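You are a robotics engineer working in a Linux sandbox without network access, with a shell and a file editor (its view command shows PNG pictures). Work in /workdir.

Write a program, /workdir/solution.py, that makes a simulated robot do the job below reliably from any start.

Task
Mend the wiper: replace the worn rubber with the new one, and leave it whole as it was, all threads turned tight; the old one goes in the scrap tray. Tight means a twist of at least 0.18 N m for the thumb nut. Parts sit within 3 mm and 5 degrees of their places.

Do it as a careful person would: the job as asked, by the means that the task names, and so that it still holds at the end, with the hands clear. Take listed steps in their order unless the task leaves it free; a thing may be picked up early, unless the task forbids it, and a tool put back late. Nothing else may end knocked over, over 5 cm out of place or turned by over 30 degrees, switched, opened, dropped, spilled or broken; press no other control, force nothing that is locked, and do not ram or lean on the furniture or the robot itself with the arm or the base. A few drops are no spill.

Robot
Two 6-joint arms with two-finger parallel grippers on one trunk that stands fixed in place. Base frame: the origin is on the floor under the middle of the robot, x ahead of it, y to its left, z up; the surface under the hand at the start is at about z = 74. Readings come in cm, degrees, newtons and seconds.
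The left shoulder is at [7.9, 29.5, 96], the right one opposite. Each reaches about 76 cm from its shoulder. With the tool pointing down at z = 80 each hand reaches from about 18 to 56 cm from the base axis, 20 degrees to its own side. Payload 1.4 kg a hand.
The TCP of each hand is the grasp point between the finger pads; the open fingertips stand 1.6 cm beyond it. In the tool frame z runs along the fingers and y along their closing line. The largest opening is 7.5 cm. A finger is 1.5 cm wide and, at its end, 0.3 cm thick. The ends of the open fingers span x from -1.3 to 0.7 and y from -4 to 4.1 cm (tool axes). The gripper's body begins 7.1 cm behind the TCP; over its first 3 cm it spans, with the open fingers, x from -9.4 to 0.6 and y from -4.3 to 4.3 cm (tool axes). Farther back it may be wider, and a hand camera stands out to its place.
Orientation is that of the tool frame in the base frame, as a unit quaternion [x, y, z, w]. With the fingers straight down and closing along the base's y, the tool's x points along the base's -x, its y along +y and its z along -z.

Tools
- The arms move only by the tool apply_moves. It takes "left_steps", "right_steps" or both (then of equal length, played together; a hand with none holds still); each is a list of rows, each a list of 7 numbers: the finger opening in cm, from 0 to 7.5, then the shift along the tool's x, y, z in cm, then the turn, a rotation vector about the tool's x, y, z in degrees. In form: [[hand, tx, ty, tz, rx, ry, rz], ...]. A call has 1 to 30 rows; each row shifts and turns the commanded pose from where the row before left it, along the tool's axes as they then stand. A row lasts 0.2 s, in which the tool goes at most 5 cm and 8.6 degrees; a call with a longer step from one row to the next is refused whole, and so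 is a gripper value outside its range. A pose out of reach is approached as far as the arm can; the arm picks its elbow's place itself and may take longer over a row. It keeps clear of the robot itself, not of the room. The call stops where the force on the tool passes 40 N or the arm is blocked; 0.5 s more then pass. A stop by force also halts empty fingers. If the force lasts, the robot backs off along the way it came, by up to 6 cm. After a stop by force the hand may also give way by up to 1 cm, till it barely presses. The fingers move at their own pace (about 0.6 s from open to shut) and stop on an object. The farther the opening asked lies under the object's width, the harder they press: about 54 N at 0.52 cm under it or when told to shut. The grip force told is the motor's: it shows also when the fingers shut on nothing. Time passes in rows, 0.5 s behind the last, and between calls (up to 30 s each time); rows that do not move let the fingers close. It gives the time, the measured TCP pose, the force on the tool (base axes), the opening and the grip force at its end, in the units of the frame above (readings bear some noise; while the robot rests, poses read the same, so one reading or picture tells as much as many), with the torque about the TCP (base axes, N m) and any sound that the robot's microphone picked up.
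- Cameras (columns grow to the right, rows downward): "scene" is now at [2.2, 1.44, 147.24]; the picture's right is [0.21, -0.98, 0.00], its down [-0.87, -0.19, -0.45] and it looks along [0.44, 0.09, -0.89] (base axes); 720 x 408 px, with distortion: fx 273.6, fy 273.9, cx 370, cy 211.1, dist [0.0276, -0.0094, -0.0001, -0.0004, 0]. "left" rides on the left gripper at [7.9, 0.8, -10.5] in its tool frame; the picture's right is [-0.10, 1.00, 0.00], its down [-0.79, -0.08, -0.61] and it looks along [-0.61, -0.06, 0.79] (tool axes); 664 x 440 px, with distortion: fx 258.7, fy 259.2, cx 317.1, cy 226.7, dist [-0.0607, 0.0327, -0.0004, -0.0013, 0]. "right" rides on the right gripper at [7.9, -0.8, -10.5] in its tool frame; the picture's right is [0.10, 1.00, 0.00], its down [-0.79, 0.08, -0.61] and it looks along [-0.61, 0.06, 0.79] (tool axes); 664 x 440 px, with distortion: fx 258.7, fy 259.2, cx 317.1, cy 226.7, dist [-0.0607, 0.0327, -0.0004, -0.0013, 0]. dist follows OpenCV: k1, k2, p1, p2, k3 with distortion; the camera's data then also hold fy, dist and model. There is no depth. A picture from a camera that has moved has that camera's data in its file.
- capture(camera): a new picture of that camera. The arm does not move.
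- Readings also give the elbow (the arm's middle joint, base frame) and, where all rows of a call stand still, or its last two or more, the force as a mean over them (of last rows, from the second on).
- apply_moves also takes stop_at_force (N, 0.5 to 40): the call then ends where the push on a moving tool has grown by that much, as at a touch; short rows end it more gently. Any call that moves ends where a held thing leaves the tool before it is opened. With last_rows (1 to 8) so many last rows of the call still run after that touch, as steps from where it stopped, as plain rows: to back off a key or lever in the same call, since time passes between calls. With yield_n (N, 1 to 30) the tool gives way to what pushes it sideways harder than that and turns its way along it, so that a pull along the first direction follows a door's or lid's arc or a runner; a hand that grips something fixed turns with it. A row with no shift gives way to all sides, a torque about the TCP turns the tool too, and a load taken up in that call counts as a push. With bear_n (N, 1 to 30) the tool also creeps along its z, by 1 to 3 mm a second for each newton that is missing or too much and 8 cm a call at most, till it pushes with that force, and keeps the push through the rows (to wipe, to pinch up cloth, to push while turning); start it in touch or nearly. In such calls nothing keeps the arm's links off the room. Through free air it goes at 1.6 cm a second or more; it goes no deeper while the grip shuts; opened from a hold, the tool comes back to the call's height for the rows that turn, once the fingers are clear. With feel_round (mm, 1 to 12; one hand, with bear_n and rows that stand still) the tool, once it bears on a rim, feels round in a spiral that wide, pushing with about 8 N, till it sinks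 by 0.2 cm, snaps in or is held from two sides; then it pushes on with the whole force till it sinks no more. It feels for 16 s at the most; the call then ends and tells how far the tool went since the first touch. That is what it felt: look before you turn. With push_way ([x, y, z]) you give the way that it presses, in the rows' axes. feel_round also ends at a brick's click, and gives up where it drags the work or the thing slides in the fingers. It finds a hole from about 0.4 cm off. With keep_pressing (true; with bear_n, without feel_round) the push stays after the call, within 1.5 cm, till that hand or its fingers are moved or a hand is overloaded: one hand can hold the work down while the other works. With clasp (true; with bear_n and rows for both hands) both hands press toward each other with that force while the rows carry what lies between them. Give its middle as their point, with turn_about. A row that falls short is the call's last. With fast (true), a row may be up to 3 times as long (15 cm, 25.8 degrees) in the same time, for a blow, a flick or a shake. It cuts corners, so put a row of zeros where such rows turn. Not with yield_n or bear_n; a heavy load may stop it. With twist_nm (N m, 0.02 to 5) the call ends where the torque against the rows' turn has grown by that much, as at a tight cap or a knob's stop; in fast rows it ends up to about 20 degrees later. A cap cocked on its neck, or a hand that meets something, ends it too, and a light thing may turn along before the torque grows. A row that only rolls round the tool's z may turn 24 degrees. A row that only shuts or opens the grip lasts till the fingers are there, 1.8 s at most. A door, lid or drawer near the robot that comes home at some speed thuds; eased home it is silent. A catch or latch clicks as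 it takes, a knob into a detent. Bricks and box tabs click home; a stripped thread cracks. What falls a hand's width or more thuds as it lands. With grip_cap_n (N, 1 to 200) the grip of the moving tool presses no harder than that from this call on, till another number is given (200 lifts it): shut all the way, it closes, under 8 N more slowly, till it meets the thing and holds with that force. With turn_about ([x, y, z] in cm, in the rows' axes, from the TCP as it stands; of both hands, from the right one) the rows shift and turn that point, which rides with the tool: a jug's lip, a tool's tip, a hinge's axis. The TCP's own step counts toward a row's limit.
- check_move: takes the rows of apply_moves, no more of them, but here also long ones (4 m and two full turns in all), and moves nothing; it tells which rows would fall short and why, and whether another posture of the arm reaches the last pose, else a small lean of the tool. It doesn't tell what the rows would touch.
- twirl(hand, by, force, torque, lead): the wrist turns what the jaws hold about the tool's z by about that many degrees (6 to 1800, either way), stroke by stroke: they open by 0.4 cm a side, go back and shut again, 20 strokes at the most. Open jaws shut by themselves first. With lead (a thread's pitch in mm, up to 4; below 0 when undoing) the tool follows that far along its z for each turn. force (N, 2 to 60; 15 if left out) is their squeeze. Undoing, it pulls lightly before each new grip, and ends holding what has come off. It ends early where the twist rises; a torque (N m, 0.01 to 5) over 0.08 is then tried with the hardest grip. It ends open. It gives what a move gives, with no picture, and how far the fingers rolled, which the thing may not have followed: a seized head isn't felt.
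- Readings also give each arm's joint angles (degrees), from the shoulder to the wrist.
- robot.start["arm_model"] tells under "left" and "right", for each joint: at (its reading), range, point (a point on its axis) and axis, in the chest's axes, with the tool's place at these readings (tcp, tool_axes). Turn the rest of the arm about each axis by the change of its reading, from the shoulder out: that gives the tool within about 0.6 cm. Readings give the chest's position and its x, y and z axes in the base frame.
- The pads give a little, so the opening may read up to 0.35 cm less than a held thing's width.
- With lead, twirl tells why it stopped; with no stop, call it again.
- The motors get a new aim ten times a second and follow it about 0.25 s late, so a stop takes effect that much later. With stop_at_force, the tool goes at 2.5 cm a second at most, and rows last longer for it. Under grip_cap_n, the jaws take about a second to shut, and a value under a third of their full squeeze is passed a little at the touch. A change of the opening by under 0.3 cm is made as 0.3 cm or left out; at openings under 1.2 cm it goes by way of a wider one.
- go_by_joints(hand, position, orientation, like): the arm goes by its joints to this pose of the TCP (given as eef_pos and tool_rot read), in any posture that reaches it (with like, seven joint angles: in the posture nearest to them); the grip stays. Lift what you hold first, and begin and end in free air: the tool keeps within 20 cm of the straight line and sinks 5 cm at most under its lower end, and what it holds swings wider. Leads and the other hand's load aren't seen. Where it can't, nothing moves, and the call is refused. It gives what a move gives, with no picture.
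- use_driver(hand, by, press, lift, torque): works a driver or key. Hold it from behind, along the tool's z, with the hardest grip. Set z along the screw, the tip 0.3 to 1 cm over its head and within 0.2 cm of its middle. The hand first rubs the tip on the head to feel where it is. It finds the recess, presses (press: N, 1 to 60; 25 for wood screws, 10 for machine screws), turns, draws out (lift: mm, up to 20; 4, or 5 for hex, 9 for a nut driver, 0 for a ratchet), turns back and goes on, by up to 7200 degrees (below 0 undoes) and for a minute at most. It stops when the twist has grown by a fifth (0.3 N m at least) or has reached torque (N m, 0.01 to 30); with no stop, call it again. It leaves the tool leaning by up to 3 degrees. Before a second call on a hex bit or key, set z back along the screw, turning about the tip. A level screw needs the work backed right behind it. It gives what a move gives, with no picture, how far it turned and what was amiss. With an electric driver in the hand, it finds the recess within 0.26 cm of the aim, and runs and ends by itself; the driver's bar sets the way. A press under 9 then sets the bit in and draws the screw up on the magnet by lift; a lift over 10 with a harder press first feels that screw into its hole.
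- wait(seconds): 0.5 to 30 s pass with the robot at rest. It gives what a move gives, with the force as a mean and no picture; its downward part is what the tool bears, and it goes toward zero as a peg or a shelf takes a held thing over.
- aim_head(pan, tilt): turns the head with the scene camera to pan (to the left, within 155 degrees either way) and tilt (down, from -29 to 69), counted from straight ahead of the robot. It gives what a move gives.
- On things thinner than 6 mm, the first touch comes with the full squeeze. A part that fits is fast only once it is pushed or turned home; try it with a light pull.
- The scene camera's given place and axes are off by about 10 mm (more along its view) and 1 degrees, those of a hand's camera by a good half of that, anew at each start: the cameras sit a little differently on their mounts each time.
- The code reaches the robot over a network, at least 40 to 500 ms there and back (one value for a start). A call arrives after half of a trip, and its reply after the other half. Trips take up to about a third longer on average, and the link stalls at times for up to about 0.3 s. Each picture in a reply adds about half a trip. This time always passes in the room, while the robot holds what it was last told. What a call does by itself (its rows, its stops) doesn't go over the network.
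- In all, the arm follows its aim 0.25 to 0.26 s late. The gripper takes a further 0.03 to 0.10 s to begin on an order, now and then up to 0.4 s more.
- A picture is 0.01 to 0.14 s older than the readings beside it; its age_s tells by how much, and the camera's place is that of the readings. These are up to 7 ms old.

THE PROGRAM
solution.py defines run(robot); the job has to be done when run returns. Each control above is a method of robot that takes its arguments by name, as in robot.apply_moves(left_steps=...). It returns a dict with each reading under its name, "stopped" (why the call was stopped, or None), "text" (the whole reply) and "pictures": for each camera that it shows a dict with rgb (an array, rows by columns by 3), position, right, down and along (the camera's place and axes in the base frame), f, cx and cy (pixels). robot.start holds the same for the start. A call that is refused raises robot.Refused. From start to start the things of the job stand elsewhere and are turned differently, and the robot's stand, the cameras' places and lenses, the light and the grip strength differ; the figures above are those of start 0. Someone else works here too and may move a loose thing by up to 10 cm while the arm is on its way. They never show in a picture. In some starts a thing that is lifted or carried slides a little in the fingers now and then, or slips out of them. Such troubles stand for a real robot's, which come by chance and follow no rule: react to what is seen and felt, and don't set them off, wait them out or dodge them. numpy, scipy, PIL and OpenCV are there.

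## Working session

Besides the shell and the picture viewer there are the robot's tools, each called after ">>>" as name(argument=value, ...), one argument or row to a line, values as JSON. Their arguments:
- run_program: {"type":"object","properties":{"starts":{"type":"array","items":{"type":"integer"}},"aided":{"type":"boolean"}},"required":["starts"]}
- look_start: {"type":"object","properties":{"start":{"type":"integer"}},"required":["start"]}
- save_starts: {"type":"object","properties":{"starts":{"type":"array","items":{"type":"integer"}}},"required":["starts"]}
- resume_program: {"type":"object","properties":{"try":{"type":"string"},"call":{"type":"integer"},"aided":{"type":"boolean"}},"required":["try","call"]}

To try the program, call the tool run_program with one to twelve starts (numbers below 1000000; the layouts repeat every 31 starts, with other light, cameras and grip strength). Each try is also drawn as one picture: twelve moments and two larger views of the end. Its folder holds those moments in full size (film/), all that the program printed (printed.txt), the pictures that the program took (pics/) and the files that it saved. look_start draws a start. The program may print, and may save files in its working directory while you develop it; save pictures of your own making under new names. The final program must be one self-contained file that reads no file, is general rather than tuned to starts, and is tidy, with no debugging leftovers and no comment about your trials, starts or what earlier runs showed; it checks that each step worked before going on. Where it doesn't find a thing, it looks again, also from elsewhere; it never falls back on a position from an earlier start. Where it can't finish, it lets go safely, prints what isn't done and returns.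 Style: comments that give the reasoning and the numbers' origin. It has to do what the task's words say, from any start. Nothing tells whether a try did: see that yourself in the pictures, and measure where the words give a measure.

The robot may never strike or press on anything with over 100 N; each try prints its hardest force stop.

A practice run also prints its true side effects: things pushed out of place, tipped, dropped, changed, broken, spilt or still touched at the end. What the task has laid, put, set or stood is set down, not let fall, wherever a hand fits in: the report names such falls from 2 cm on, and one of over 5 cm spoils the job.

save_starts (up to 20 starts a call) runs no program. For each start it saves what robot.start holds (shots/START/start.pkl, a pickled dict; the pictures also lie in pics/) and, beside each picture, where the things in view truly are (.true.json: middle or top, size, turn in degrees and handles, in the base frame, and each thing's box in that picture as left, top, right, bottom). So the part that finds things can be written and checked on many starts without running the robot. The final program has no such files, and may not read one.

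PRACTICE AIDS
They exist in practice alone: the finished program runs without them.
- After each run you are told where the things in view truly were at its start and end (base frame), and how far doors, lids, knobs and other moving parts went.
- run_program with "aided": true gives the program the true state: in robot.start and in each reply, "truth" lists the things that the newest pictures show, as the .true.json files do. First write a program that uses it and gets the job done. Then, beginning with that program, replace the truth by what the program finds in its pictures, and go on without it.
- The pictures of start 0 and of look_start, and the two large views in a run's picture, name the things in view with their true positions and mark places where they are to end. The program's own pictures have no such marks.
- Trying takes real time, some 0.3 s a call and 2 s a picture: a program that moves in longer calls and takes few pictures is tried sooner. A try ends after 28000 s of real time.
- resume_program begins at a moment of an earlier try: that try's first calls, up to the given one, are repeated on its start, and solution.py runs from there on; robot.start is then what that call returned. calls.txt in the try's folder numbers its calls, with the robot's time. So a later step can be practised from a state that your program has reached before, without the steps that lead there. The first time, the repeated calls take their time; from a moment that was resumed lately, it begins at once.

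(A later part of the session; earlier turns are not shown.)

```bash
cd /workdir && wc -l src/*.py dev/*.py && cat src/p0_geometry.py src/p1_camera.py
```

```text
   107 src/p0_geometry.py
   228 src/p1_camera.py
   248 src/p2_things.py
   313 src/p3_arm.py
   523 src/p4_job.py
    31 dev/a1.py
    11 dev/a2.py
    54 dev/arm1.py
    76 dev/arm2.py
   114 dev/arm3.py
    42 dev/base.py
     6 dev/build.py
    28 dev/bundle.py
    18 dev/calib.py
    20 dev/calib2.py
    22 dev/draw.py
     6 dev/ed.py
    58 dev/exp1.py
    70 dev/fingerfit.py
    54 dev/fingerfit2.py
    51 dev/harness.py
    35 dev/kin.py
    19 dev/layouts.py
    16 dev/mont.py
    27 dev/mountfit.py
    12 dev/off.py
    14 dev/plot.py
  1419 dev/sol.py
    10 dev/t_mount.py
    11 dev/t_occ.py
    22 dev/t_plan.py
    40 dev/vis0.py
    73 dev/vis1.py
  3778 total
"""Mend the wiper: swap its worn rubber for the new one and screw it together again.

Units are cm, degrees, N and N m. Poses are 4 x 4 matrices, in the base frame unless named
otherwise. The wiper's own frame lies on the table midway between its two studs: x runs along
the wiper, y points to its grip and z up. The rubbers and the clamp bar carry that same frame
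with them, so a part is in its place when its pose equals the wiper's.
"""
import itertools

import cv2
import numpy as np
from scipy.optimize import least_squares
from scipy.spatial.transform import Rotation

TABLE = 74.0        # height of the table top, from the robot's description


class Stuck(Exception):
    """A step that cannot be finished; the text says which."""


# ---------------------------------------------------------------------------------------------
# Poses
# ---------------------------------------------------------------------------------------------

def rotation(vector):
    """Rotation matrix of a rotation vector in degrees."""
    return cv2.Rodrigues(np.radians(np.asarray(vector, float)))[0]


def rotation_vector(R):
    return np.degrees(Rotation.from_matrix(R).as_rotvec())


def frame(R=np.eye(3), p=(0, 0, 0)):
    T = np.eye(4)
    T[:3, :3], T[:3, 3] = R, p
    return T


def shift(x=0, y=0, z=0):
    return frame(p=(x, y, z))


def turn(x=0, y=0, z=0):
    return frame(rotation((x, y, z)))


def inverse(T):
    return frame(T[:3, :3].T, -T[:3, :3].T @ T[:3, 3])


def apply(T, points):
    return np.asarray(points, float) @ T[:3, :3].T + T[:3, 3]


def from_vector(x):
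    """Pose of six numbers: a shift and a rotation vector."""
    return frame(rotation(x[3:]), x[:3])


def to_vector(T):
    return np.r_[T[:3, 3], rotation_vector(T[:3, :3])]


def gap(A, B):
    """Shift and turn, in base axes, that lead from pose A to pose B."""
    return np.r_[B[:3, 3] - A[:3, 3], rotation_vector(B[:3, :3] @ A[:3, :3].T)]


def moved(A, g):
    """Pose A after the shift and turn g, in base axes."""
    return frame(rotation(g[3:]) @ A[:3, :3], A[:3, 3] + g[:3])


def raised(T, dz):
    return shift(z=dz) @ T


def wrap(angle):
    return (angle + 180) % 360 - 180


def yaw_of(T):
    """Heading of a pose, read from its y axis; for a tool that is the closing line."""
    return np.degrees(np.arctan2(-T[0, 1], T[1, 1]))


def tilt_of(T):
    return np.degrees(np.arccos(min(1.0, abs(T[2, 2]))))


def lying(p, yaw):
    return frame(rotation((0, 0, yaw)), p)


def levelled(T):
    return lying(T[:3, 3], yaw_of(T))


def down(p, yaw, pitch=0, lean=0):
    """Tool pose with the fingers down. At yaw 0 the camera is on the robot's side of them.

    Pitch tips the tool about its closing line (below 0 the fingers point away from the camera,
    which gains reach); lean tips it sideways.
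    """
    return lying(p, yaw) @ turn(y=180) @ turn(x=lean) @ turn(y=pitch)


# ---------------------------------------------------------------------------------------------
# Pictures, and fitting the edges of a known shape to them
# ---------------------------------------------------------------------------------------------

class View:
    """A picture with its camera's lens and pose."""

    def __init__(self, picture, camera=None):
        self.image = picture["rgb"].astype(np.float32)
        axes = np.array([picture["right"], picture["down"], picture["along"]]).T
        told = frame(Rotation.from_matrix(axes).as_matrix(), picture["position"])
        self.camera = told if camera is None else camera
        self.focal = np.array([picture["f"], picture.get("fy", picture["f"])])
        self.centre = np.array([picture["cx"], picture["cy"]])
        self.distortion = np.array(picture.get("dist", np.zeros(5)), float)
        self.usable = np.zeros(self.image.shape[:2], bool)
        self.usable[4:-4, 4:-4] = True

    def pixels(self, pose, points):
        """Pixels of points given in the frame `pose`; those far out of sight land outside."""
        return self.through_lens(apply(inverse(self.camera) @ pose, points))

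    def through_lens(self, points):
        x, y = np.moveaxis(points[..., :2] / np.maximum(points[..., 2:], 0.01), -1, 0)
        k1, k2, p1, p2, k3 = self.distortion
        r = np.minimum(x * x + y * y, 3.0)      # the lens's polynomial ends with the picture
        return np.stack([x * k + 2 * p1 * x * y + p2 * (r + 2 * x * x),
                         y * k + p1 * (r + 2 * y * y) + 2 * p2 * x * y], -1) * self.focal + self.centre

    def shows(self, uv):
        height, width = self.usable.shape
        return self.usable[np.clip(uv[..., 1], 0, height - 1).astype(int),
                           np.clip(uv[..., 0], 0, width - 1).astype(int)]

    def hide(self, pose, box):
        """Leave out the pixels that a box at this pose covers."""
        points = list(itertools.product(np.linspace(*box[:, 0], 12), *box.T[1:]))
        outline = cv2.convexHull(self.pixels(pose, points).round().astype(np.int32))
        mask = cv2.fillConvexPoly(np.zeros(self.usable.shape, np.uint8), outline, 1)
        self.usable &= cv2.dilate(mask, np.ones((9, 9), np.uint8)) == 0

    def sample(self, uv, image=None):
        uv = np.clip(uv, -10, 5000).astype(np.float32)
        return cv2.remap(self.image if image is None else image, uv[..., 0], uv[..., 1],
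                         cv2.INTER_CUBIC, borderMode=cv2.BORDER_REPLICATE)

    def crossings(self, uv, normal, reach, colour):
        """Along each normal, where the image falls most steeply in the given colour.

        A colour of zeros takes any change. Returns the offsets in pixels, and which were found.
        """
        s = np.arange(-reach - 1, reach + 1.01, 0.5)
        across, along = s[None, :, None] * normal[:, None], normal[:, None, ::-1] * [-1, 1]
        profile = sum(self.sample(uv[:, None] + across + k * along) for k in (-1, 0, 1)) / 3
        change, s = (profile[:, :-3] - profile[:, 3:]) / 1.5, (s[:-3] + s[3:]) / 2
        colour = np.broadcast_to(colour, (len(uv), 3))
        slope = np.where(colour.any(1)[:, None], np.einsum("ijk,ik->ij", change, colour),
                         np.linalg.norm(change, axis=2) / np.sqrt(3))
        inner = slope[:, 1:-1]
        peak = (inner >= slope[:, :-2]) & (inner > slope[:, 2:]) & (inner > 0)
        merit = np.sqrt(np.where(peak, inner, 0)) * np.exp(-0.5 * (s[1:-1] / reach) ** 2)
        k, i = merit.argmax(1) + 1, np.arange(len(uv))
        before, at, after = slope[i, k - 1], slope[i, k], slope[i, k + 1]
        offset = s[k] + 0.25 * (before - after) / np.minimum(before - 2 * at + after, -1e-6)
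        return offset, peak.any(1) & (at > 3)       # 3 levels a pixel stand clear of the grain


# An edge is a row of 12 numbers: a point, the edge's direction, the direction that leads off the
# thing, and the colour in which the thing stands out from what lies beside it.

def segment(a, b, outward, colour, spacing=0.5):
    a, b = np.array(a, float), np.array(b, float)
    n = max(2, int(np.linalg.norm(b - a) / spacing))
    points = a + ((np.arange(n) + 0.5) / n)[:, None] * (b - a)
    return np.c_[points, np.tile(np.r_[b - a, outward, colour], (n, 1))]


def circle(centre, radius, colour, n):
    angle = np.arange(n) * 2 * np.pi / n
    c, s, zero = np.cos(angle), np.sin(angle), np.zeros(n)
    return np.c_[centre + radius * np.c_[c, s, zero], -s, c, zero, c, s, zero,
                 np.tile(colour, (n, 1))]


def top_edges(box, colour):
    (x0, y0, _), (x1, y1, z) = box
    return np.vstack([segment((x0, y0, z), (x1, y0, z), (0, -1, 0), colour),
                      segment((x0, y1, z), (x1, y1, z), (0, 1, 0), colour),
                      segment((x0, y0, z), (x0, y1, z), (-1, 0, 0), colour, 0.3),
                      segment((x1, y0, z), (x1, y1, z), (1, 0, 0), colour, 0.3)])


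def silhouette(box, eye, colour):
    """The edges of a box that part a face turned to the eye from one turned away."""
    edges = []
    for i, sj, sk in itertools.product(range(3), (0, 1), (0, 1)):
        j, k = (i + 1) % 3, (i + 2) % 3
        a, outward = box[0].copy(), np.zeros(3)
        a[j], a[k], outward[j], outward[k] = box[sj, j], box[sk, k], 2 * sj - 1, 2 * sk - 1
        b = a.copy()
        b[i] = box[1, i]
        facing = (eye - a) * outward > 0
        if facing[j] != facing[k]:
            edges.append(segment(a, b, outward, colour, 0.5 if i == 0 else 0.3))
    return np.vstack(edges)


def unhidden(edges, eye, boxes):
    """The edges that none of the boxes hides from the eye."""
    for box in boxes:
        ray = eye - edges[:, :3]
        t = (box[:, None] - edges[:, :3]) / np.where(np.abs(ray) < 1e-9, 1e-9, ray)
        enter, leave = t.min(0).max(1), t.max(0).min(1)
        edges = edges[~((leave > enter + 1e-4) & (leave > 0.01) & (enter < 1))]
    return edges


def projected(view, pose, edges):
    """Pixels of the edge points, and there the unit normals that lead off the thing."""
    uv = view.pixels(pose, edges[:, :3])
    along = view.pixels(pose, edges[:, :3] + 1e-3 * edges[:, 3:6]) - uv
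    off = view.pixels(pose, edges[:, :3] + 1e-2 * edges[:, 6:9]) - uv
    normal = along[:, ::-1] * [1, -1] / (np.linalg.norm(along, axis=1)[:, None] + 1e-12)
    return uv, normal * np.where((normal * off).sum(1) < 0, -1, 1)[:, None]


class Fit:
    """The pose at which a shape's edges fall on the edges in one or more views.

    `shape(eye)` gives the edges to be seen from an eye in the shape's frame, `spread` how far
    the pose may lie from the guess (shift and turn, in its own axes). `share` is the part of the
    edge points that found their edge, and `certainty` the inverse covariance of the result.
    """

    def __init__(self, views, shape, guess, spread, reaches=(8, 6, 4, 3, 2, 2, 1.5), begin=None):
        x = np.zeros(6) if begin is None else np.array(begin, float)
        prior = np.diag(1 / np.array(spread, float) ** 2)
        self.pose, self.certainty, self.share, self.count, self.merit = guess, prior, 0.0, 0, 0.0
        for reach in reaches:
            terms = [self.terms(view, shape, guess, x, reach) for view in views]
            J, offset, found = (np.concatenate(part) for part in zip(*terms))
            if len(offset) < 8:
                return
            step, scale = np.zeros(6), max(0.4, reach / 4)
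            for _ in range(4):      # neighbouring points err together, so each counts as 1.4 px off
                weight = found / (1 + ((offset - J @ step) / scale) ** 2) / max(1.4, scale) ** 2
                certainty = J.T @ (J * weight[:, None]) + prior
                step = np.linalg.solve(certainty, J.T @ (weight * offset) - prior @ x)
            x += step
        good = found & (np.abs(offset - J @ step) < 0.8)
        self.pose, self.certainty = guess @ from_vector(x), certainty
        self.share, self.count = good.mean(), good.sum()
        self.merit = self.share * self.count

    @staticmethod
    def terms(view, shape, guess, x, reach):
        pose = guess @ from_vector(x)
        edges = shape((inverse(pose) @ view.camera)[:3, 3])
        edges = edges[view.shows(view.pixels(pose, edges[:, :3]))]
        if not len(edges):
            return np.zeros((0, 6)), np.zeros(0), np.zeros(0, bool)
        uv, normal = projected(view, pose, edges)
        J = [((view.pixels(guess @ from_vector(x + d), edges[:, :3]) - uv) * normal).sum(1) / 1e-3
             for d in 1e-3 * np.eye(6)]
        return (np.array(J).T, *view.crossings(uv, normal, reach, edges[:, 9:]))


def scan(view, shape, guess, span, swing):
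    """Of level poses round the guess, the one at which the shape's edges meet most contrast."""
    edges = shape((inverse(guess) @ view.camera)[:3, 3])
    light = cv2.GaussianBlur(np.log(view.image.mean(2) + 10), (0, 0), 1.0)
    steps, best = np.arange(-span, span + 0.01, 0.05 + span / 50), (-1, guess)
    shifts = np.array(list(itertools.product(steps, steps, [0])))
    for yaw in np.arange(-swing, swing + 0.01, 0.5 + swing / 20):
        pose = guess @ turn(z=yaw)
        normal, uv = projected(view, pose, edges)[1], view.pixels(pose, edges[:, :3] + shifts[:, None])
        contrast = np.abs(view.sample(uv + normal, light) - view.sample(uv - normal, light))
        score = (np.sqrt(np.minimum(contrast, 0.15)) * view.shows(uv)).sum(1)
        if score.max() > best[0]:
            best = (score.max(), pose @ shift(*shifts[score.argmax()]))
    return best[1]


# A finger's outline as the hand's camera sees it, measured in its pictures: tool axes, with y
# counted from the finger's pad.
FINGER = np.array([[-3.985, 0.172, -2.331], [-1.758, 0.02, 0.128], [-0.465, 0.013, 1.537],
                   [0.544, 0.022, 1.565], [0.637, 0.265, 1.556], [0.623, 0.763, -1.161],
                   [0.62, 2.295, -4.808]])


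def hand_outline(view, mount, width):
    """The pixels that the gripper itself covers, with a margin."""
    mask, to_camera = np.zeros(view.usable.shape, np.uint8), inverse(mount)
    finger = np.vstack([[-8, 0, -4], FINGER, [0.6, 3, -6.5]]) + [0, width / 2, 0]
    finger = np.vstack([finger, [0.6, 0, -6.5], [-8, 0, -6.5]])
    for side in (1, -1):
        uv = view.through_lens(apply(to_camera, finger * [1, side, 1]))
        cv2.fillPoly(mask, [uv.round().astype(np.int32)], 1)
    mask[int(view.through_lens(apply(to_camera, [0.6, 0, -5.8]))[1]):] = 1
    return cv2.dilate(mask, np.ones((7, 7), np.uint8)) > 0


def fit_mount(picture, mount, width):
    """The camera's true pose on the hand, from where it sees the fingers; and the fit's share."""
    view, edges = View(picture, mount), []
    for side in (1, -1):
        outline = (FINGER + [0, width / 2, 0]) * [1, side, 1]
        for a, b, n in zip(outline[:-1], outline[1:], (10, 6, 4, 2, 8, 10)):
            points = a + np.linspace(0.15, 0.85, n)[:, None] * (b - a)
            outward = side * np.cross(b - a, a - mount[:3, 3])
            edges.append(np.c_[points, np.tile(np.r_[b - a, outward, DARKER], (n, 1))])
    edges = np.vstack(edges)
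    edges[:, :3] = apply(inverse(mount), edges[:, :3])
    edges[:, 3:6], edges[:, 6:9] = edges[:, 3:6] @ mount[:3, :3], edges[:, 6:9] @ mount[:3, :3]

    # The camera may sit 5 mm off, which is many pixels: first try shifts all round.
    light = cv2.GaussianBlur(np.log(view.image.max(2) + 10), (0, 0), 1.5)
    side_way = np.arange(-2, 2.01, 0.12)
    shifts = np.array(list(itertools.product(side_way, side_way, np.arange(-2.4, 2.41, 0.3))))
    normal, uv = projected(view, mount, edges)[1], view.through_lens(edges[:, :3] + shifts[:, None])
    step = view.sample(uv + 2.5 * normal, light) - view.sample(uv - 2.5 * normal, light)
    begin = np.r_[shifts[np.clip(step, -0.3, 0.5).mean(1).argmax()], 0, 0, 0]
    fit = Fit([view], lambda eye: edges, mount, (0.13, 0.13, 0.26, 0.2, 0.2, 0.2),
              (5, 3, 3, 2, 2, 1.5), begin)
    return mount @ inverse(fit.pose) @ mount, fit.share
```

```bash
cd /workdir && cat src/p2_things.py
```

```text
# ---------------------------------------------------------------------------------------------
# The things of the job
# ---------------------------------------------------------------------------------------------

# Sizes in the wiper's frame, measured in the pictures; a box is its two opposite corners.
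RUBBER = np.array([[-11, -3.2, 0.6], [11, 1.3, 1.5]])
BAR = np.array([[-11, -1.09, 1.5], [11, 1.09, 2.5]])
PLATE = np.array([[-11, -1.6, 0], [11, 3.7, 0.6]])
GRIP = np.array([[-11, 3.7, 0], [11, 7.6, 3.0]])
WHOLE = np.array([[-11, -3.2, 0], [11, 7.6, 4.0]])
TRAY = np.array([[-13, -5, 0], [13, 5, 2.2]])
BOARD = np.array([[-12.5, -7, 0], [12.5, 7, 0.6]])
NUT = np.array([[-1.3, -1.3, 0], [1.3, 1.3, 1.5]])      # in its own frame
STUDS = (-6, 6)
STUD_TOP, STUD_RADIUS = 3.6, 0.29
TRAY_FLOOR = 0.4

# Weights of red, green and blue in which each thing stands out from what lies beside it.
ORANGE, GREEN, YELLOW = np.array([1, 0, -1]), np.array([-1, 1, 0]), np.array([0.3, 0.7, -1])
NAVY, DARKER, ANY = np.array([-1, 0, 0.6]), -np.ones(3) / 3, np.zeros(3)


def nut_edges(eye, foot=(0, 0, 0)):
    """The far half of a nut's upper rim (the near half lies brass on brass), and its bore."""
    top = foot + NUT[1] * [0, 0, 1]
    rim = circle(top, 1.27, YELLOW, 24)
    return np.vstack([rim[((eye - rim[:, :3]) * rim[:, 6:9]).sum(1) < 0],
                      circle(top, 0.3, -YELLOW, 8)])


def stud_edges(eye, u, foot):
    """The outline of a stud from the height `foot` up. Bare steel may be light or dark."""
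    toward = eye[:2] - [u, 0]
    side = np.r_[-toward[1], toward[0], 0] / (np.linalg.norm(toward) + 1e-9)
    rim = circle((u, 0, STUD_TOP - 0.05), STUD_RADIUS, ANY, 14)
    return np.vstack([rim[rim[:, 6:8] @ toward < 0]] + [
        segment([u, 0, foot] + STUD_RADIUS * s, [u, 0, STUD_TOP] + STUD_RADIUS * s, s, ANY, 0.25)
        for s in (side, -side)])


def hole_edges(box, radius, colour):
    return np.vstack([circle((u, 0, box[1, 2]), radius, colour, 16) for u in STUDS])


class Thing:
    """Something on the table: its box, its colour, and where it was last seen."""

    def __init__(self, name, box, colour):
        self.name, self.box, self.colour, self.pose = name, box, colour, None

    @property
    def middle(self):
        return apply(self.pose, self.box.mean(0))

    @property
    def patches(self):
        return [(self.colour, self.box)]

    @property
    def face(self):
        """Height of the coloured face over the table."""
        return self.box[1, 2] - self.box[0, 2]

    def gripped(self, width):
        """Its shape in jaws that read this width."""
        return self.shape

    def on_table(self, p, yaw):
        return lying((p[0], p[1], TABLE - self.box[0, 2]), yaw)

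    def reversed(self, pose):
        """The pose that fills the same box the other way round."""
        middle = self.box.mean(0)[1]
        return pose @ shift(y=middle) @ turn(z=180) @ shift(y=-middle)


class Rubber(Thing):
    def __init__(self, name, colour, contrast):
        super().__init__(name, RUBBER, colour)
        self.contrast = contrast

    def shape(self, eye):
        return np.vstack([self.outline(eye), hole_edges(RUBBER, 0.35, -self.contrast)])

    def gripped(self, width):
        """Rubber gives in the jaws: it narrows to their reading and the 0.07 cm that the pads give."""
        def shape(eye):
            edges, middle = self.shape(eye), RUBBER.mean(0)[1]
            edges[:, 1] = middle + (edges[:, 1] - middle) * (width + 0.07) / np.ptp(RUBBER[:, 1])
            return edges
        return shape

    def outline(self, eye):
        """The new rubber's sides are as green as its top; the worn one's are nearly black."""
        if self.colour == "green":
            return silhouette(RUBBER, eye, self.contrast)
        return top_edges(RUBBER, self.contrast)


class Bar(Thing):
    def __init__(self):
        super().__init__("clamp bar", BAR, "navy")

    def shape(self, eye):
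        # Against the light its top turns pale, so its edges may go either way.
        return np.vstack([silhouette(BAR, eye, ANY), hole_edges(BAR, 0.385, ANY)])


class Nut(Thing):
    def __init__(self):
        super().__init__("thumb nut", NUT, "brass")

    def shape(self, eye):
        return nut_edges(eye)


class Tray(Thing):
    def __init__(self):
        super().__init__("scrap tray", TRAY, "red")

    def shape(self, eye):
        return silhouette(TRAY, eye, np.array([1, -1, 0]))


class Wiper(Thing):
    """The handle with whatever is on it; `nuts` tells how far over the bar each nut sits."""

    def __init__(self, rubber):
        super().__init__("wiper", WHOLE, None)
        self.rubber, self.bar, self.nuts = rubber, True, {u: 0.0 for u in STUDS}

    @property
    def patches(self):
        if not self.bar:
            return self.rubber.patches if self.rubber else []
        lip = np.array([RUBBER[0], [RUBBER[1, 0], BAR[0, 1], RUBBER[1, 2]]])
        return [(self.rubber.colour, lip), ("navy or brass", BAR)]

    @property
    def face(self):
        return 2.0 if self.bar else RUBBER[1, 2]

    def reversed(self, pose):
        return pose

    def shape(self, eye):
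        feet = [np.array([u, 0, BAR[1, 2] + lift]) for u, lift in self.nuts.items()]
        if self.rubber is None:
            edges = np.vstack([top_edges(PLATE, ANY)] + [stud_edges(eye, u, PLATE[1, 2]) for u in STUDS])
            return unhidden(edges[edges[:, 1] < PLATE[1, 1] - 0.2], eye, [GRIP])
        edges = self.rubber.outline(eye)
        if self.bar:
            edges = np.vstack([edges[edges[:, 1] < BAR[0, 1] - 0.2], silhouette(BAR, eye, NAVY)])
        edges = unhidden(edges, eye, [GRIP] + [BAR] * self.bar + [NUT + foot for foot in feet])
        top = BAR[1, 2] if self.bar else RUBBER[1, 2]
        return np.vstack([edges] + [nut_edges(eye, foot) for foot in feet]
                         + [stud_edges(eye, u, top) for u in STUDS if u not in self.nuts])


def clearance(box, poses, others):
    """For a box at each of the poses, its distance to the nearest of the other things."""
    (x0, y0, _), (x1, y1, _) = box
    points = [(x, y, 0) for x in np.linspace(x0, x1, 2 + int((x1 - x0) / 2))
              for y in np.linspace(y0, y1, 2 + int((y1 - y0) / 2))]
    points, least = np.array([apply(pose, points) for pose in poses]), np.full(len(poses), np.inf)
    for other in others:
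        local = apply(inverse(levelled(other.pose)), points)[..., :2]
        beyond = np.maximum(other.box[0, :2] - local, local - other.box[1, :2])
        distance = np.linalg.norm(np.maximum(beyond, 0), axis=-1) + np.minimum(beyond.max(-1), 0)
        least = np.minimum(least, distance.min(1))
    return least


# --- searching the table from above ---

CELL = 0.25
PLAN_X = np.arange(14, 76, CELL)        # ends before the leaflet, whose drawings have the same colours
PLAN_Y = np.arange(-56, 56, CELL)


def ramp(value, low, high):
    return np.clip((value - low) / (high - low), 0, 1)


class Plan:
    """A view redrawn from straight above at one height, as maps of how much each cell has of
    each thing's colour. Colours count relative to the table's, which cancels light and tint."""

    def __init__(self, view, height):
        x, y = np.meshgrid(PLAN_X, PLAN_Y, indexing="ij")
        uv = view.pixels(np.eye(4), np.stack([x, y, np.full_like(x, TABLE + height)], -1))
        self.seen = view.shows(uv)
        level = np.log(np.maximum(view.sample(uv, cv2.GaussianBlur(view.image, (0, 0), 0.7)), 0) + 6)
        maps = np.stack([level[..., 0] - level[..., 1], level[..., 2] - level[..., 1], level[..., 1]], -1)
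        plain = self.seen & (np.abs(maps[..., :2]).max(-1) < 0.25)
        if plain.sum() > 100:
            plain &= maps[..., 2] > np.percentile(maps[plain, 2], 70) - 0.5
            maps -= np.median(maps[plain], axis=0)
        red, blue, light = np.moveaxis(maps, -1, 0)     # logarithms: red and blue over green, green
        self.light = light
        self.colours = {
            "green": ramp(-red, 0.2, 0.45),
            "red": ramp(red, 0.45, 0.7) * ramp(blue + 0.5 * red, 0.0, 0.2),
            "orange": ramp(red, 0.2, 0.34) * ramp(-blue - 0.4 * red, 0.0, 0.12),
            "brass": ramp(-blue - 1.3 * np.abs(red), 0.15, 0.4),
            "navy": ramp(-light, 0.2, 0.5) * ramp(blue - red, 0.06, 0.18) * ramp(red, -0.3, -0.2),
        }
        self.colours["navy or brass"] = np.maximum(self.colours["navy"], self.colours["brass"])
        wood = ramp(red, 0.05, 0.11) * ramp(-blue, 0.1, 0.18) * ramp(-red, -0.32, -0.24)
        self.colours["wood or green"] = np.maximum(wood, self.colours["green"])

    def near_edge(self):
        """The x at which the table ends towards the robot: there the whole row turns dark."""
        rows = np.median(self.light[:, np.abs(PLAN_Y) < 30], axis=1)
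        steps = np.flatnonzero((rows[4:] - rows[:-4] > 0.2) & (PLAN_X[4:] < 30))
        return PLAN_X[steps.max() + 2] if len(steps) else PLAN_X[0]

    def search(self, patches, yaws, near=None, within=15):
        """Best place for a pattern of (colour, box) patches: its score (1 at best), x and y, yaw.

        A patch gains where it covers its colour, and loses where it covers another or where its
        colour goes on beyond it. What is out of sight counts neither way.
        """
        half = int((max(np.abs(box[:, :2]).max() for _, box in patches) * 1.15 + 1.5) / CELL)
        grid = np.stack(np.meshgrid(*[np.arange(-half, half + 1) * CELL] * 2, indexing="ij"), -1)
        allowed = np.ones(self.seen.shape, bool) if near is None else \
            np.hypot(PLAN_X[:, None] - near[0], PLAN_Y - near[1]) < within
        best = (-1.0, (0, 0), 0)
        for yaw in yaws:
            local, score, area = grid @ rotation((0, 0, yaw))[:2, :2], 0, 0
            for colour, box in patches:
                beyond = np.maximum(box[0, :2] - local, local - box[1, :2]).max(-1)
                inside, around = ramp(-beyond, -CELL / 2, CELL / 2), (beyond > 0.3) & (beyond < 1.3)
                has = (self.colours[colour] * self.seen).astype(np.float32)
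                score = score + self.correlate(has, 1.4 * inside - 0.5 * around) \
                    - self.correlate(self.seen, 0.4 * inside)
                area += inside.sum()
            i, j = np.unravel_index(np.where(allowed, score, -np.inf).argmax(), score.shape)
            if score[i, j] / area > best[0]:
                best = (score[i, j] / area, (PLAN_X[i], PLAN_Y[j]), yaw)
        return best

    @staticmethod
    def correlate(image, kernel):
        return cv2.filter2D(image.astype(np.float32), -1, kernel.astype(np.float32),
                            borderType=cv2.BORDER_CONSTANT)
```

```bash
cd /workdir && cat src/p3_arm.py
```

```text
# ---------------------------------------------------------------------------------------------
# Arms
# ---------------------------------------------------------------------------------------------

JOINTS = [0, 1, 3, 4, 5, 6]      # the third reading belongs to a joint that this arm lacks
ELBOW, ROLL = 2, 5

# The joints as measured on this robot, in degrees of command ahead of the reading.
SAG = np.array([0, -0.17, -0.2, 0, 0, -0.08])               # middle of the friction band
SLIDING = np.array([0.36, 1.3, 0.75, 0.8, 0.6, 0.58])       # lead that keeps a joint going
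BREAKAWAY = np.array([0.52, 1.45, 1.05, 0.95, 0.88, 0.8])   # lead that starts it
PULSE_GAIN = np.array([0.55, 1.1, 1.0, 0.8, 0.7, 0.7])      # travel per degree of lead beyond that
LEAST_STEP = np.array([0.06, 0.15, 0.25, 0.1, 0.08, 0.08])  # scatter of the smallest step
STIFFNESS = np.array([1.4, 1.4, 1.4, 0.175, 0.175, 0.175])  # N m per degree
JOINT_SETS = [np.array(s, bool) for s in itertools.product((0, 1), repeat=6) if any(s)]

FINGERTIP = 1.6     # the fingertips stand this far beyond the TCP
HOVER = 0.5         # a landing starts this high, clear of the heights' errors
WIDE_OPEN = 7.5
FULL_GRIP = 200     # the grip cap that lifts the cap


class Dropped(Exception):
    """What the hand held has left it."""


class Arm:
    """One arm, steered in joint space.

    Its joints are soft, stick by a degree or so, and read some degrees off their true angles.
    So the arm keeps a model of itself with these offsets, plans joint angles with it, leads each
    joint by its friction, and turns the result into rows. `pose` is the tool's true pose as far
    as the model knows it.
    """

    def __init__(self, robot, name):
        self.robot, self.name = robot, name
        self.side = 1 if name == "left" else -1
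        model, chest = robot.start["arm_model"][name], np.array(robot.start["chest position"])
        self.zero = np.array(model["at"])[JOINTS]
        self.limits = np.array(model["range"])[JOINTS]
        self.points = np.array(model["point"])[JOINTS] + chest
        self.axes = np.array(model["axis"])[JOINTS]
        self.axes /= np.linalg.norm(self.axes, axis=1)[:, None]
        self.home = frame(Rotation.from_matrix(np.array(model["tool_axes"]).T).as_matrix(),
                          np.array(model["tcp"]) + chest)
        self.base = self.points[0, :2]
        self.hand_length = np.linalg.norm(self.home[:3, 3] - self.points[3])
        self.offsets, self.rise = np.zeros(6), 0.0      # true angles and height over the read ones
        self.read(robot.start)
        self.aim_q, self.aim_pose = self.q, self.chain(self.q)[0]    # what the motors were told
        self.anchored = self.parked = False
        self.held = None        # pose of the load in the tool's frame
        self.opening = WIDE_OPEN
        self.mount = inverse(self.aim_pose) @ View(robot.start["pictures"][name]).camera

    # --- kinematics ---

    def chain(self, q):
        """Tool pose at these joint angles, and its Jacobian (cm and degrees per degree)."""
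        T, axes, points = np.eye(4), [], []
        for axis, point, angle in zip(self.axes, self.points, q - self.zero):
            axes.append(T[:3, :3] @ axis)
            points.append(apply(T, point))
            R = rotation(axis * angle)
            T = T @ frame(R, point - R @ point)
        T = T @ self.home
        linear = np.radians(np.cross(axes, T[:3, 3] - np.array(points)))
        return T, np.vstack([linear.T, np.array(axes).T])

    def fk(self, q):
        return raised(self.chain(q + self.offsets)[0], self.rise)

    def jacobian(self, q):
        return self.chain(q + self.offsets)[1]

    def ik(self, T, q):
        q = np.array(q, float)
        for _ in range(25):
            A, J = self.chain(q + self.offsets)
            error = gap(raised(A, self.rise), T)
            if np.abs(error).max() < 1e-3:
                break
            step = np.linalg.solve(J.T @ J + 1e-5 * np.eye(6), J.T @ error)
            q += step * min(1, 20 / np.abs(step).max())
        return q

    def bearing(self, p):
        return np.degrees(np.arctan2(p[1] - self.base[1], p[0] - self.base[0]))

    def posture(self, T, roll=None):
        """Elbow-up joint angles for a pose with the fingers roughly down."""
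        bearing = self.bearing(T[:2, 3])
        if roll is None:
            roll = self.side * wrap(yaw_of(T) - bearing)
        return self.ik(T, [-self.side * bearing, 30, 100, 50, 90, roll])

    def reaches(self, T, elbow=48):
        """Whether the pose leaves room for the joint offsets, with the elbow bent this much."""
        q = self.posture(T)
        inside = (q > self.limits[:, 0] + 5).all() and (q < self.limits[:, 1] - 5).all()
        return inside and q[ELBOW] > elbow and np.abs(gap(self.fk(q), T)).max() < 0.05

    def yaw_at_roll(self, p, roll, pitch=0):
        """The tool's yaw at point p when the last joint stands at `roll`."""
        yaw = self.bearing(p) + self.side * roll
        for _ in range(5):
            yaw += 0.9 * self.side * (roll - self.posture(down(p, yaw, pitch), roll)[ROLL])
        return yaw

    def way(self, q, T, step, swing):
        """Poses from the joint angles q to T that turn the way round which the last joint allows.

        It is the wrist that goes straight, for that keeps the whole way within reach.
        """
        A, change = self.fk(q), self.posture(T) - q
        yaw = self.side * (change[ROLL] - change[0])
        g = gap(A, frame(rotation((0, 0, -yaw)) @ T[:3, :3], T[:3, 3]))
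        n = max(1, int(np.ceil(max(np.linalg.norm(g[:3]) / step,
                                   (abs(yaw) + np.linalg.norm(g[3:])) / swing))))
        poses = []
        for t in np.arange(1, n + 1) / n:
            pose = moved(moved(A, g * t), np.r_[0, 0, 0, 0, 0, yaw * t])
            pose[:2, 3] += self.hand_length * (pose[:2, 2] - (1 - t) * A[:2, 2] - t * T[:2, 2])
            poses.append(pose)
        return poses

    # --- readings and rows ---

    def read(self, reply):
        """Take in a reply. The TCP reads finer than the joints do, so it refines their angles."""
        q = np.array(reply[self.name + "_joint angles"])[JOINTS]
        told = frame(Rotation.from_quat(reply[self.name + "_tool_rot"]).as_matrix(),
                     reply[self.name + "_eef_pos"])
        T, J = self.chain(q)
        weight = np.array([100, 100, 100, 15, 15, 15])      # inverse rounding of the readings
        self.q = q + np.linalg.lstsq(np.vstack([J * weight[:, None], 25 * np.eye(6)]),
                                     np.r_[gap(T, told) * weight, np.zeros(6)], rcond=None)[0]
        self.width = reply[self.name + "_gripper_width"]
        self.twist = reply[self.name + "_moment"][2]
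        return reply

    @property
    def pose(self):
        return self.fk(self.q)

    def play(self, aims, **options):
        """Send joint aims as rows, one aim a row. Returns whether all of them ran."""
        aims = np.array(aims)
        if (aims < self.limits[:, 0]).any() or (aims > self.limits[:, 1]).any():
            raise Stuck(f"the {self.name} arm cannot reach that far")
        for first in range(0, len(aims), 30):
            rows = []
            for q in aims[first:first + 30]:
                # Rows count to 0.01 and add up, so the aim is tracked as rounded.
                step = to_vector(inverse(self.aim_pose) @ self.chain(q)[0]).round(2)
                rows.append([float(self.opening), *step.tolist()])
                self.aim_q, self.aim_pose = q, self.aim_pose @ from_vector(step)
            reply = self.read(self.robot.apply_moves(**{self.name + "_steps": rows}, **options))
            if reply["stopped"] or "out of reach" in reply["text"]:
                self.aim_q, self.aim_pose = self.q, self.chain(self.q)[0]
                self.anchored = False
                if "left the tool" in reply["text"]:
                    raise Dropped
                return False
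        return True

    def anchor(self):
        """After a stop the motors' aim is only roughly known; a pose in the base frame fixes it."""
        q = self.ik(raised(self.pose, 0.5), self.q)
        T = self.chain(q)[0]
        position = T[:3, 3].round(2)
        quaternion = Rotation.from_matrix(T[:3, :3]).as_quat().round(3)
        try:
            self.read(self.robot.go_by_joints(hand=self.name, position=position.tolist(),
                                              orientation=quaternion.tolist()))
        except self.robot.Refused:
            return
        self.aim_q, self.aim_pose = q, frame(Rotation.from_quat(quaternion).as_matrix(), position)
        self.anchored = True

    # --- moves ---

    def ease(self, aims):
        """Play the aims, slowly where the arm is nearly straight: with the elbow under 45 degrees
        the forearm falls behind its reading, by centimetres, if it turns over 10 degrees a second."""
        eased = [self.aim_q]
        for q in aims:
            last = eased[-1]
            most = np.interp(min(q[ELBOW], last[ELBOW]), (38, 55), (2, 14))      # degrees a row
            n = max(1, int(np.ceil(abs(q[ELBOW] - last[ELBOW]) / most)))
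            eased += [last + (q - last) * t for t in np.arange(1, n + 1) / n]
        return self.play(eased[1:], fast=True)

    def move(self, *poses, step=3.0):
        """Through free air by straight lines; good to about a centimetre."""
        aims = [self.aim_q]
        for T in poses:
            for A in self.way(aims[-1], T, step, 4 * step):
                aims.append(self.ik(A, aims[-1]))
        return self.ease(aims[1:])

    def follow(self, poses, press=0.0, rest=True):
        """Along a path with each joint led by its friction; good to 1 or 2 mm.

        `press` is a downward force. It is made of joint torques, because a lower aim would
        also bend the soft wrist sideways.
        """
        q, goal, lead, aims = self.q, self.q, np.zeros(6), []
        for T in poses:
            q = self.ik(T, q)
            going = np.abs(q - goal) > 0.6 * LEAST_STEP
            lead = np.where(going, np.sign(q - goal), lead)
            goal = np.where(going, q, goal)
            torque = -press * np.degrees(self.jacobian(q)[2]) / 100
            aims.append(goal + SAG + lead * SLIDING + torque / STIFFNESS)
        if rest:
            aims += [aims[-1], q + SAG]
        return self.ease(aims)

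    def glide(self, T, step=0.4, **options):
        return self.follow(self.way(self.q, T, step, 7.5 * step), **options)

    def relax(self):
        """Aim where the arm is: it stops pushing, and its links no longer bend."""
        self.play([self.q + SAG], fast=True)

    def open(self, width):
        self.opening = width
        self.play([self.aim_q])

    def grip(self, force=FULL_GRIP):
        self.opening = 0.0
        self.play([self.aim_q], grip_cap_n=force)

    def trim(self, miss, tries=10):
        """Pulse single joints until every entry of miss(q) lies within 1.

        A sticking joint cannot creep, but a short lead beyond its breakaway makes it jump by a
        known amount. Each jump scatters, so as few joints as will do are used.
        """
        breakaway, joints = np.array([BREAKAWAY, BREAKAWAY]), np.arange(6)
        for _ in range(tries):
            q, error = self.q, miss(self.q)
            if np.abs(error).max() < 1:
                return True
            J = np.array([(error - miss(q + d)) / 0.02 for d in 0.02 * np.eye(6)]).T
            leverage, plans = (J ** 2).sum(0), []
            for used in JOINT_SETS:
                A, step = J[:, used], np.zeros(6)
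                step[used] = np.linalg.solve(A.T @ A + np.diag(0.02 * leverage[used] + 0.05),
                                             A.T @ error)
                scatter = (leverage * (LEAST_STEP ** 2 + (0.15 * step) ** 2))[used].sum()
                plans.append((((error - J @ step) ** 2).sum() + scatter, step))
            step = min(plans, key=lambda plan: plan[0])[1]
            sign, size, upward = np.sign(step), np.abs(step), (step > 0).astype(int)
            lead = breakaway[upward, joints] + size + np.minimum(size, 1.5) * (0.9 / PULSE_GAIN - 1)
            self.play([q + SAG + sign * lead] * 2 + [q + SAG + step], fast=True)
            # Friction differs from place to place: learn from how far each joint went.
            went = (self.q - q) * sign
            better = np.clip(0.5 * (0.9 * size - went) / PULSE_GAIN, -0.25, 0.25)
            breakaway[upward, joints] += np.abs(sign) * np.where(went < 0.3 * size,
                                                                 0.15 * BREAKAWAY, better)
        return np.abs(miss(self.q)).max() < 1

    def settle(self, T, within):
        """Bring the tool to T; `within` holds the tolerances of shift and turn in base axes."""
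        return self.trim(lambda q: gap(self.fk(q), T) / within)

    def nod(self, dz):
        """Lower or lift the tool by the shoulder alone. The other joints stay stuck as they
        are, which makes this the arm's one move that repeats to a few tenths of a millimetre."""
        q, step = self.q, np.zeros(6)
        step[1] = dz / self.jacobian(q)[2, 1]
        lead, n = np.sign(step) * SLIDING, int(np.ceil(abs(dz) / 0.2))
        aims = [q + SAG + lead + step * t for t in np.arange(1, n + 1) / n]
        self.play(aims + [aims[-1], q + SAG + step], fast=True)

    def poise(self, held, goal, hover, within):
        """Hover where a nod takes the frame `held` (in the tool's frame) to the pose `goal`."""
        def height(q):
            return (self.fk(q) @ held)[2, 3]

        def miss(q):
            landed, tick = q.copy(), np.array([0, 0.1, 0, 0, 0, 0])
            for _ in range(2):
                z = height(landed)
                landed += tick * (goal[2, 3] - z) / (height(landed + tick) - z)
            error = gap(self.fk(landed) @ held, goal)
            error[2] = goal[2, 3] + hover - height(q)
            return error / within
        return self.trim(miss)

    def land(self, held, goal, within, press=4.0):
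        """Nod the frame `held` down on the goal and so far beyond that it presses with this force
        if something is there. Returns the height over the goal at which it came to rest."""
        self.poise(held, goal, HOVER, within)
        lever = self.jacobian(self.q)[2, 1]
        depth = press * np.degrees(lever) / 100 / STIFFNESS[1] * lever
        self.nod(goal[2, 3] - depth - (self.pose @ held)[2, 3])
        return (self.pose @ held)[2, 3] - goal[2, 3]

    # --- the hand's camera ---

    def picture(self):
        return self.robot.capture(camera=self.name)["pictures"][self.name]

    def look(self):
        view = View(self.picture(), self.pose @ self.mount)
        view.usable &= ~hand_outline(view, self.mount, self.width)
        return view
```

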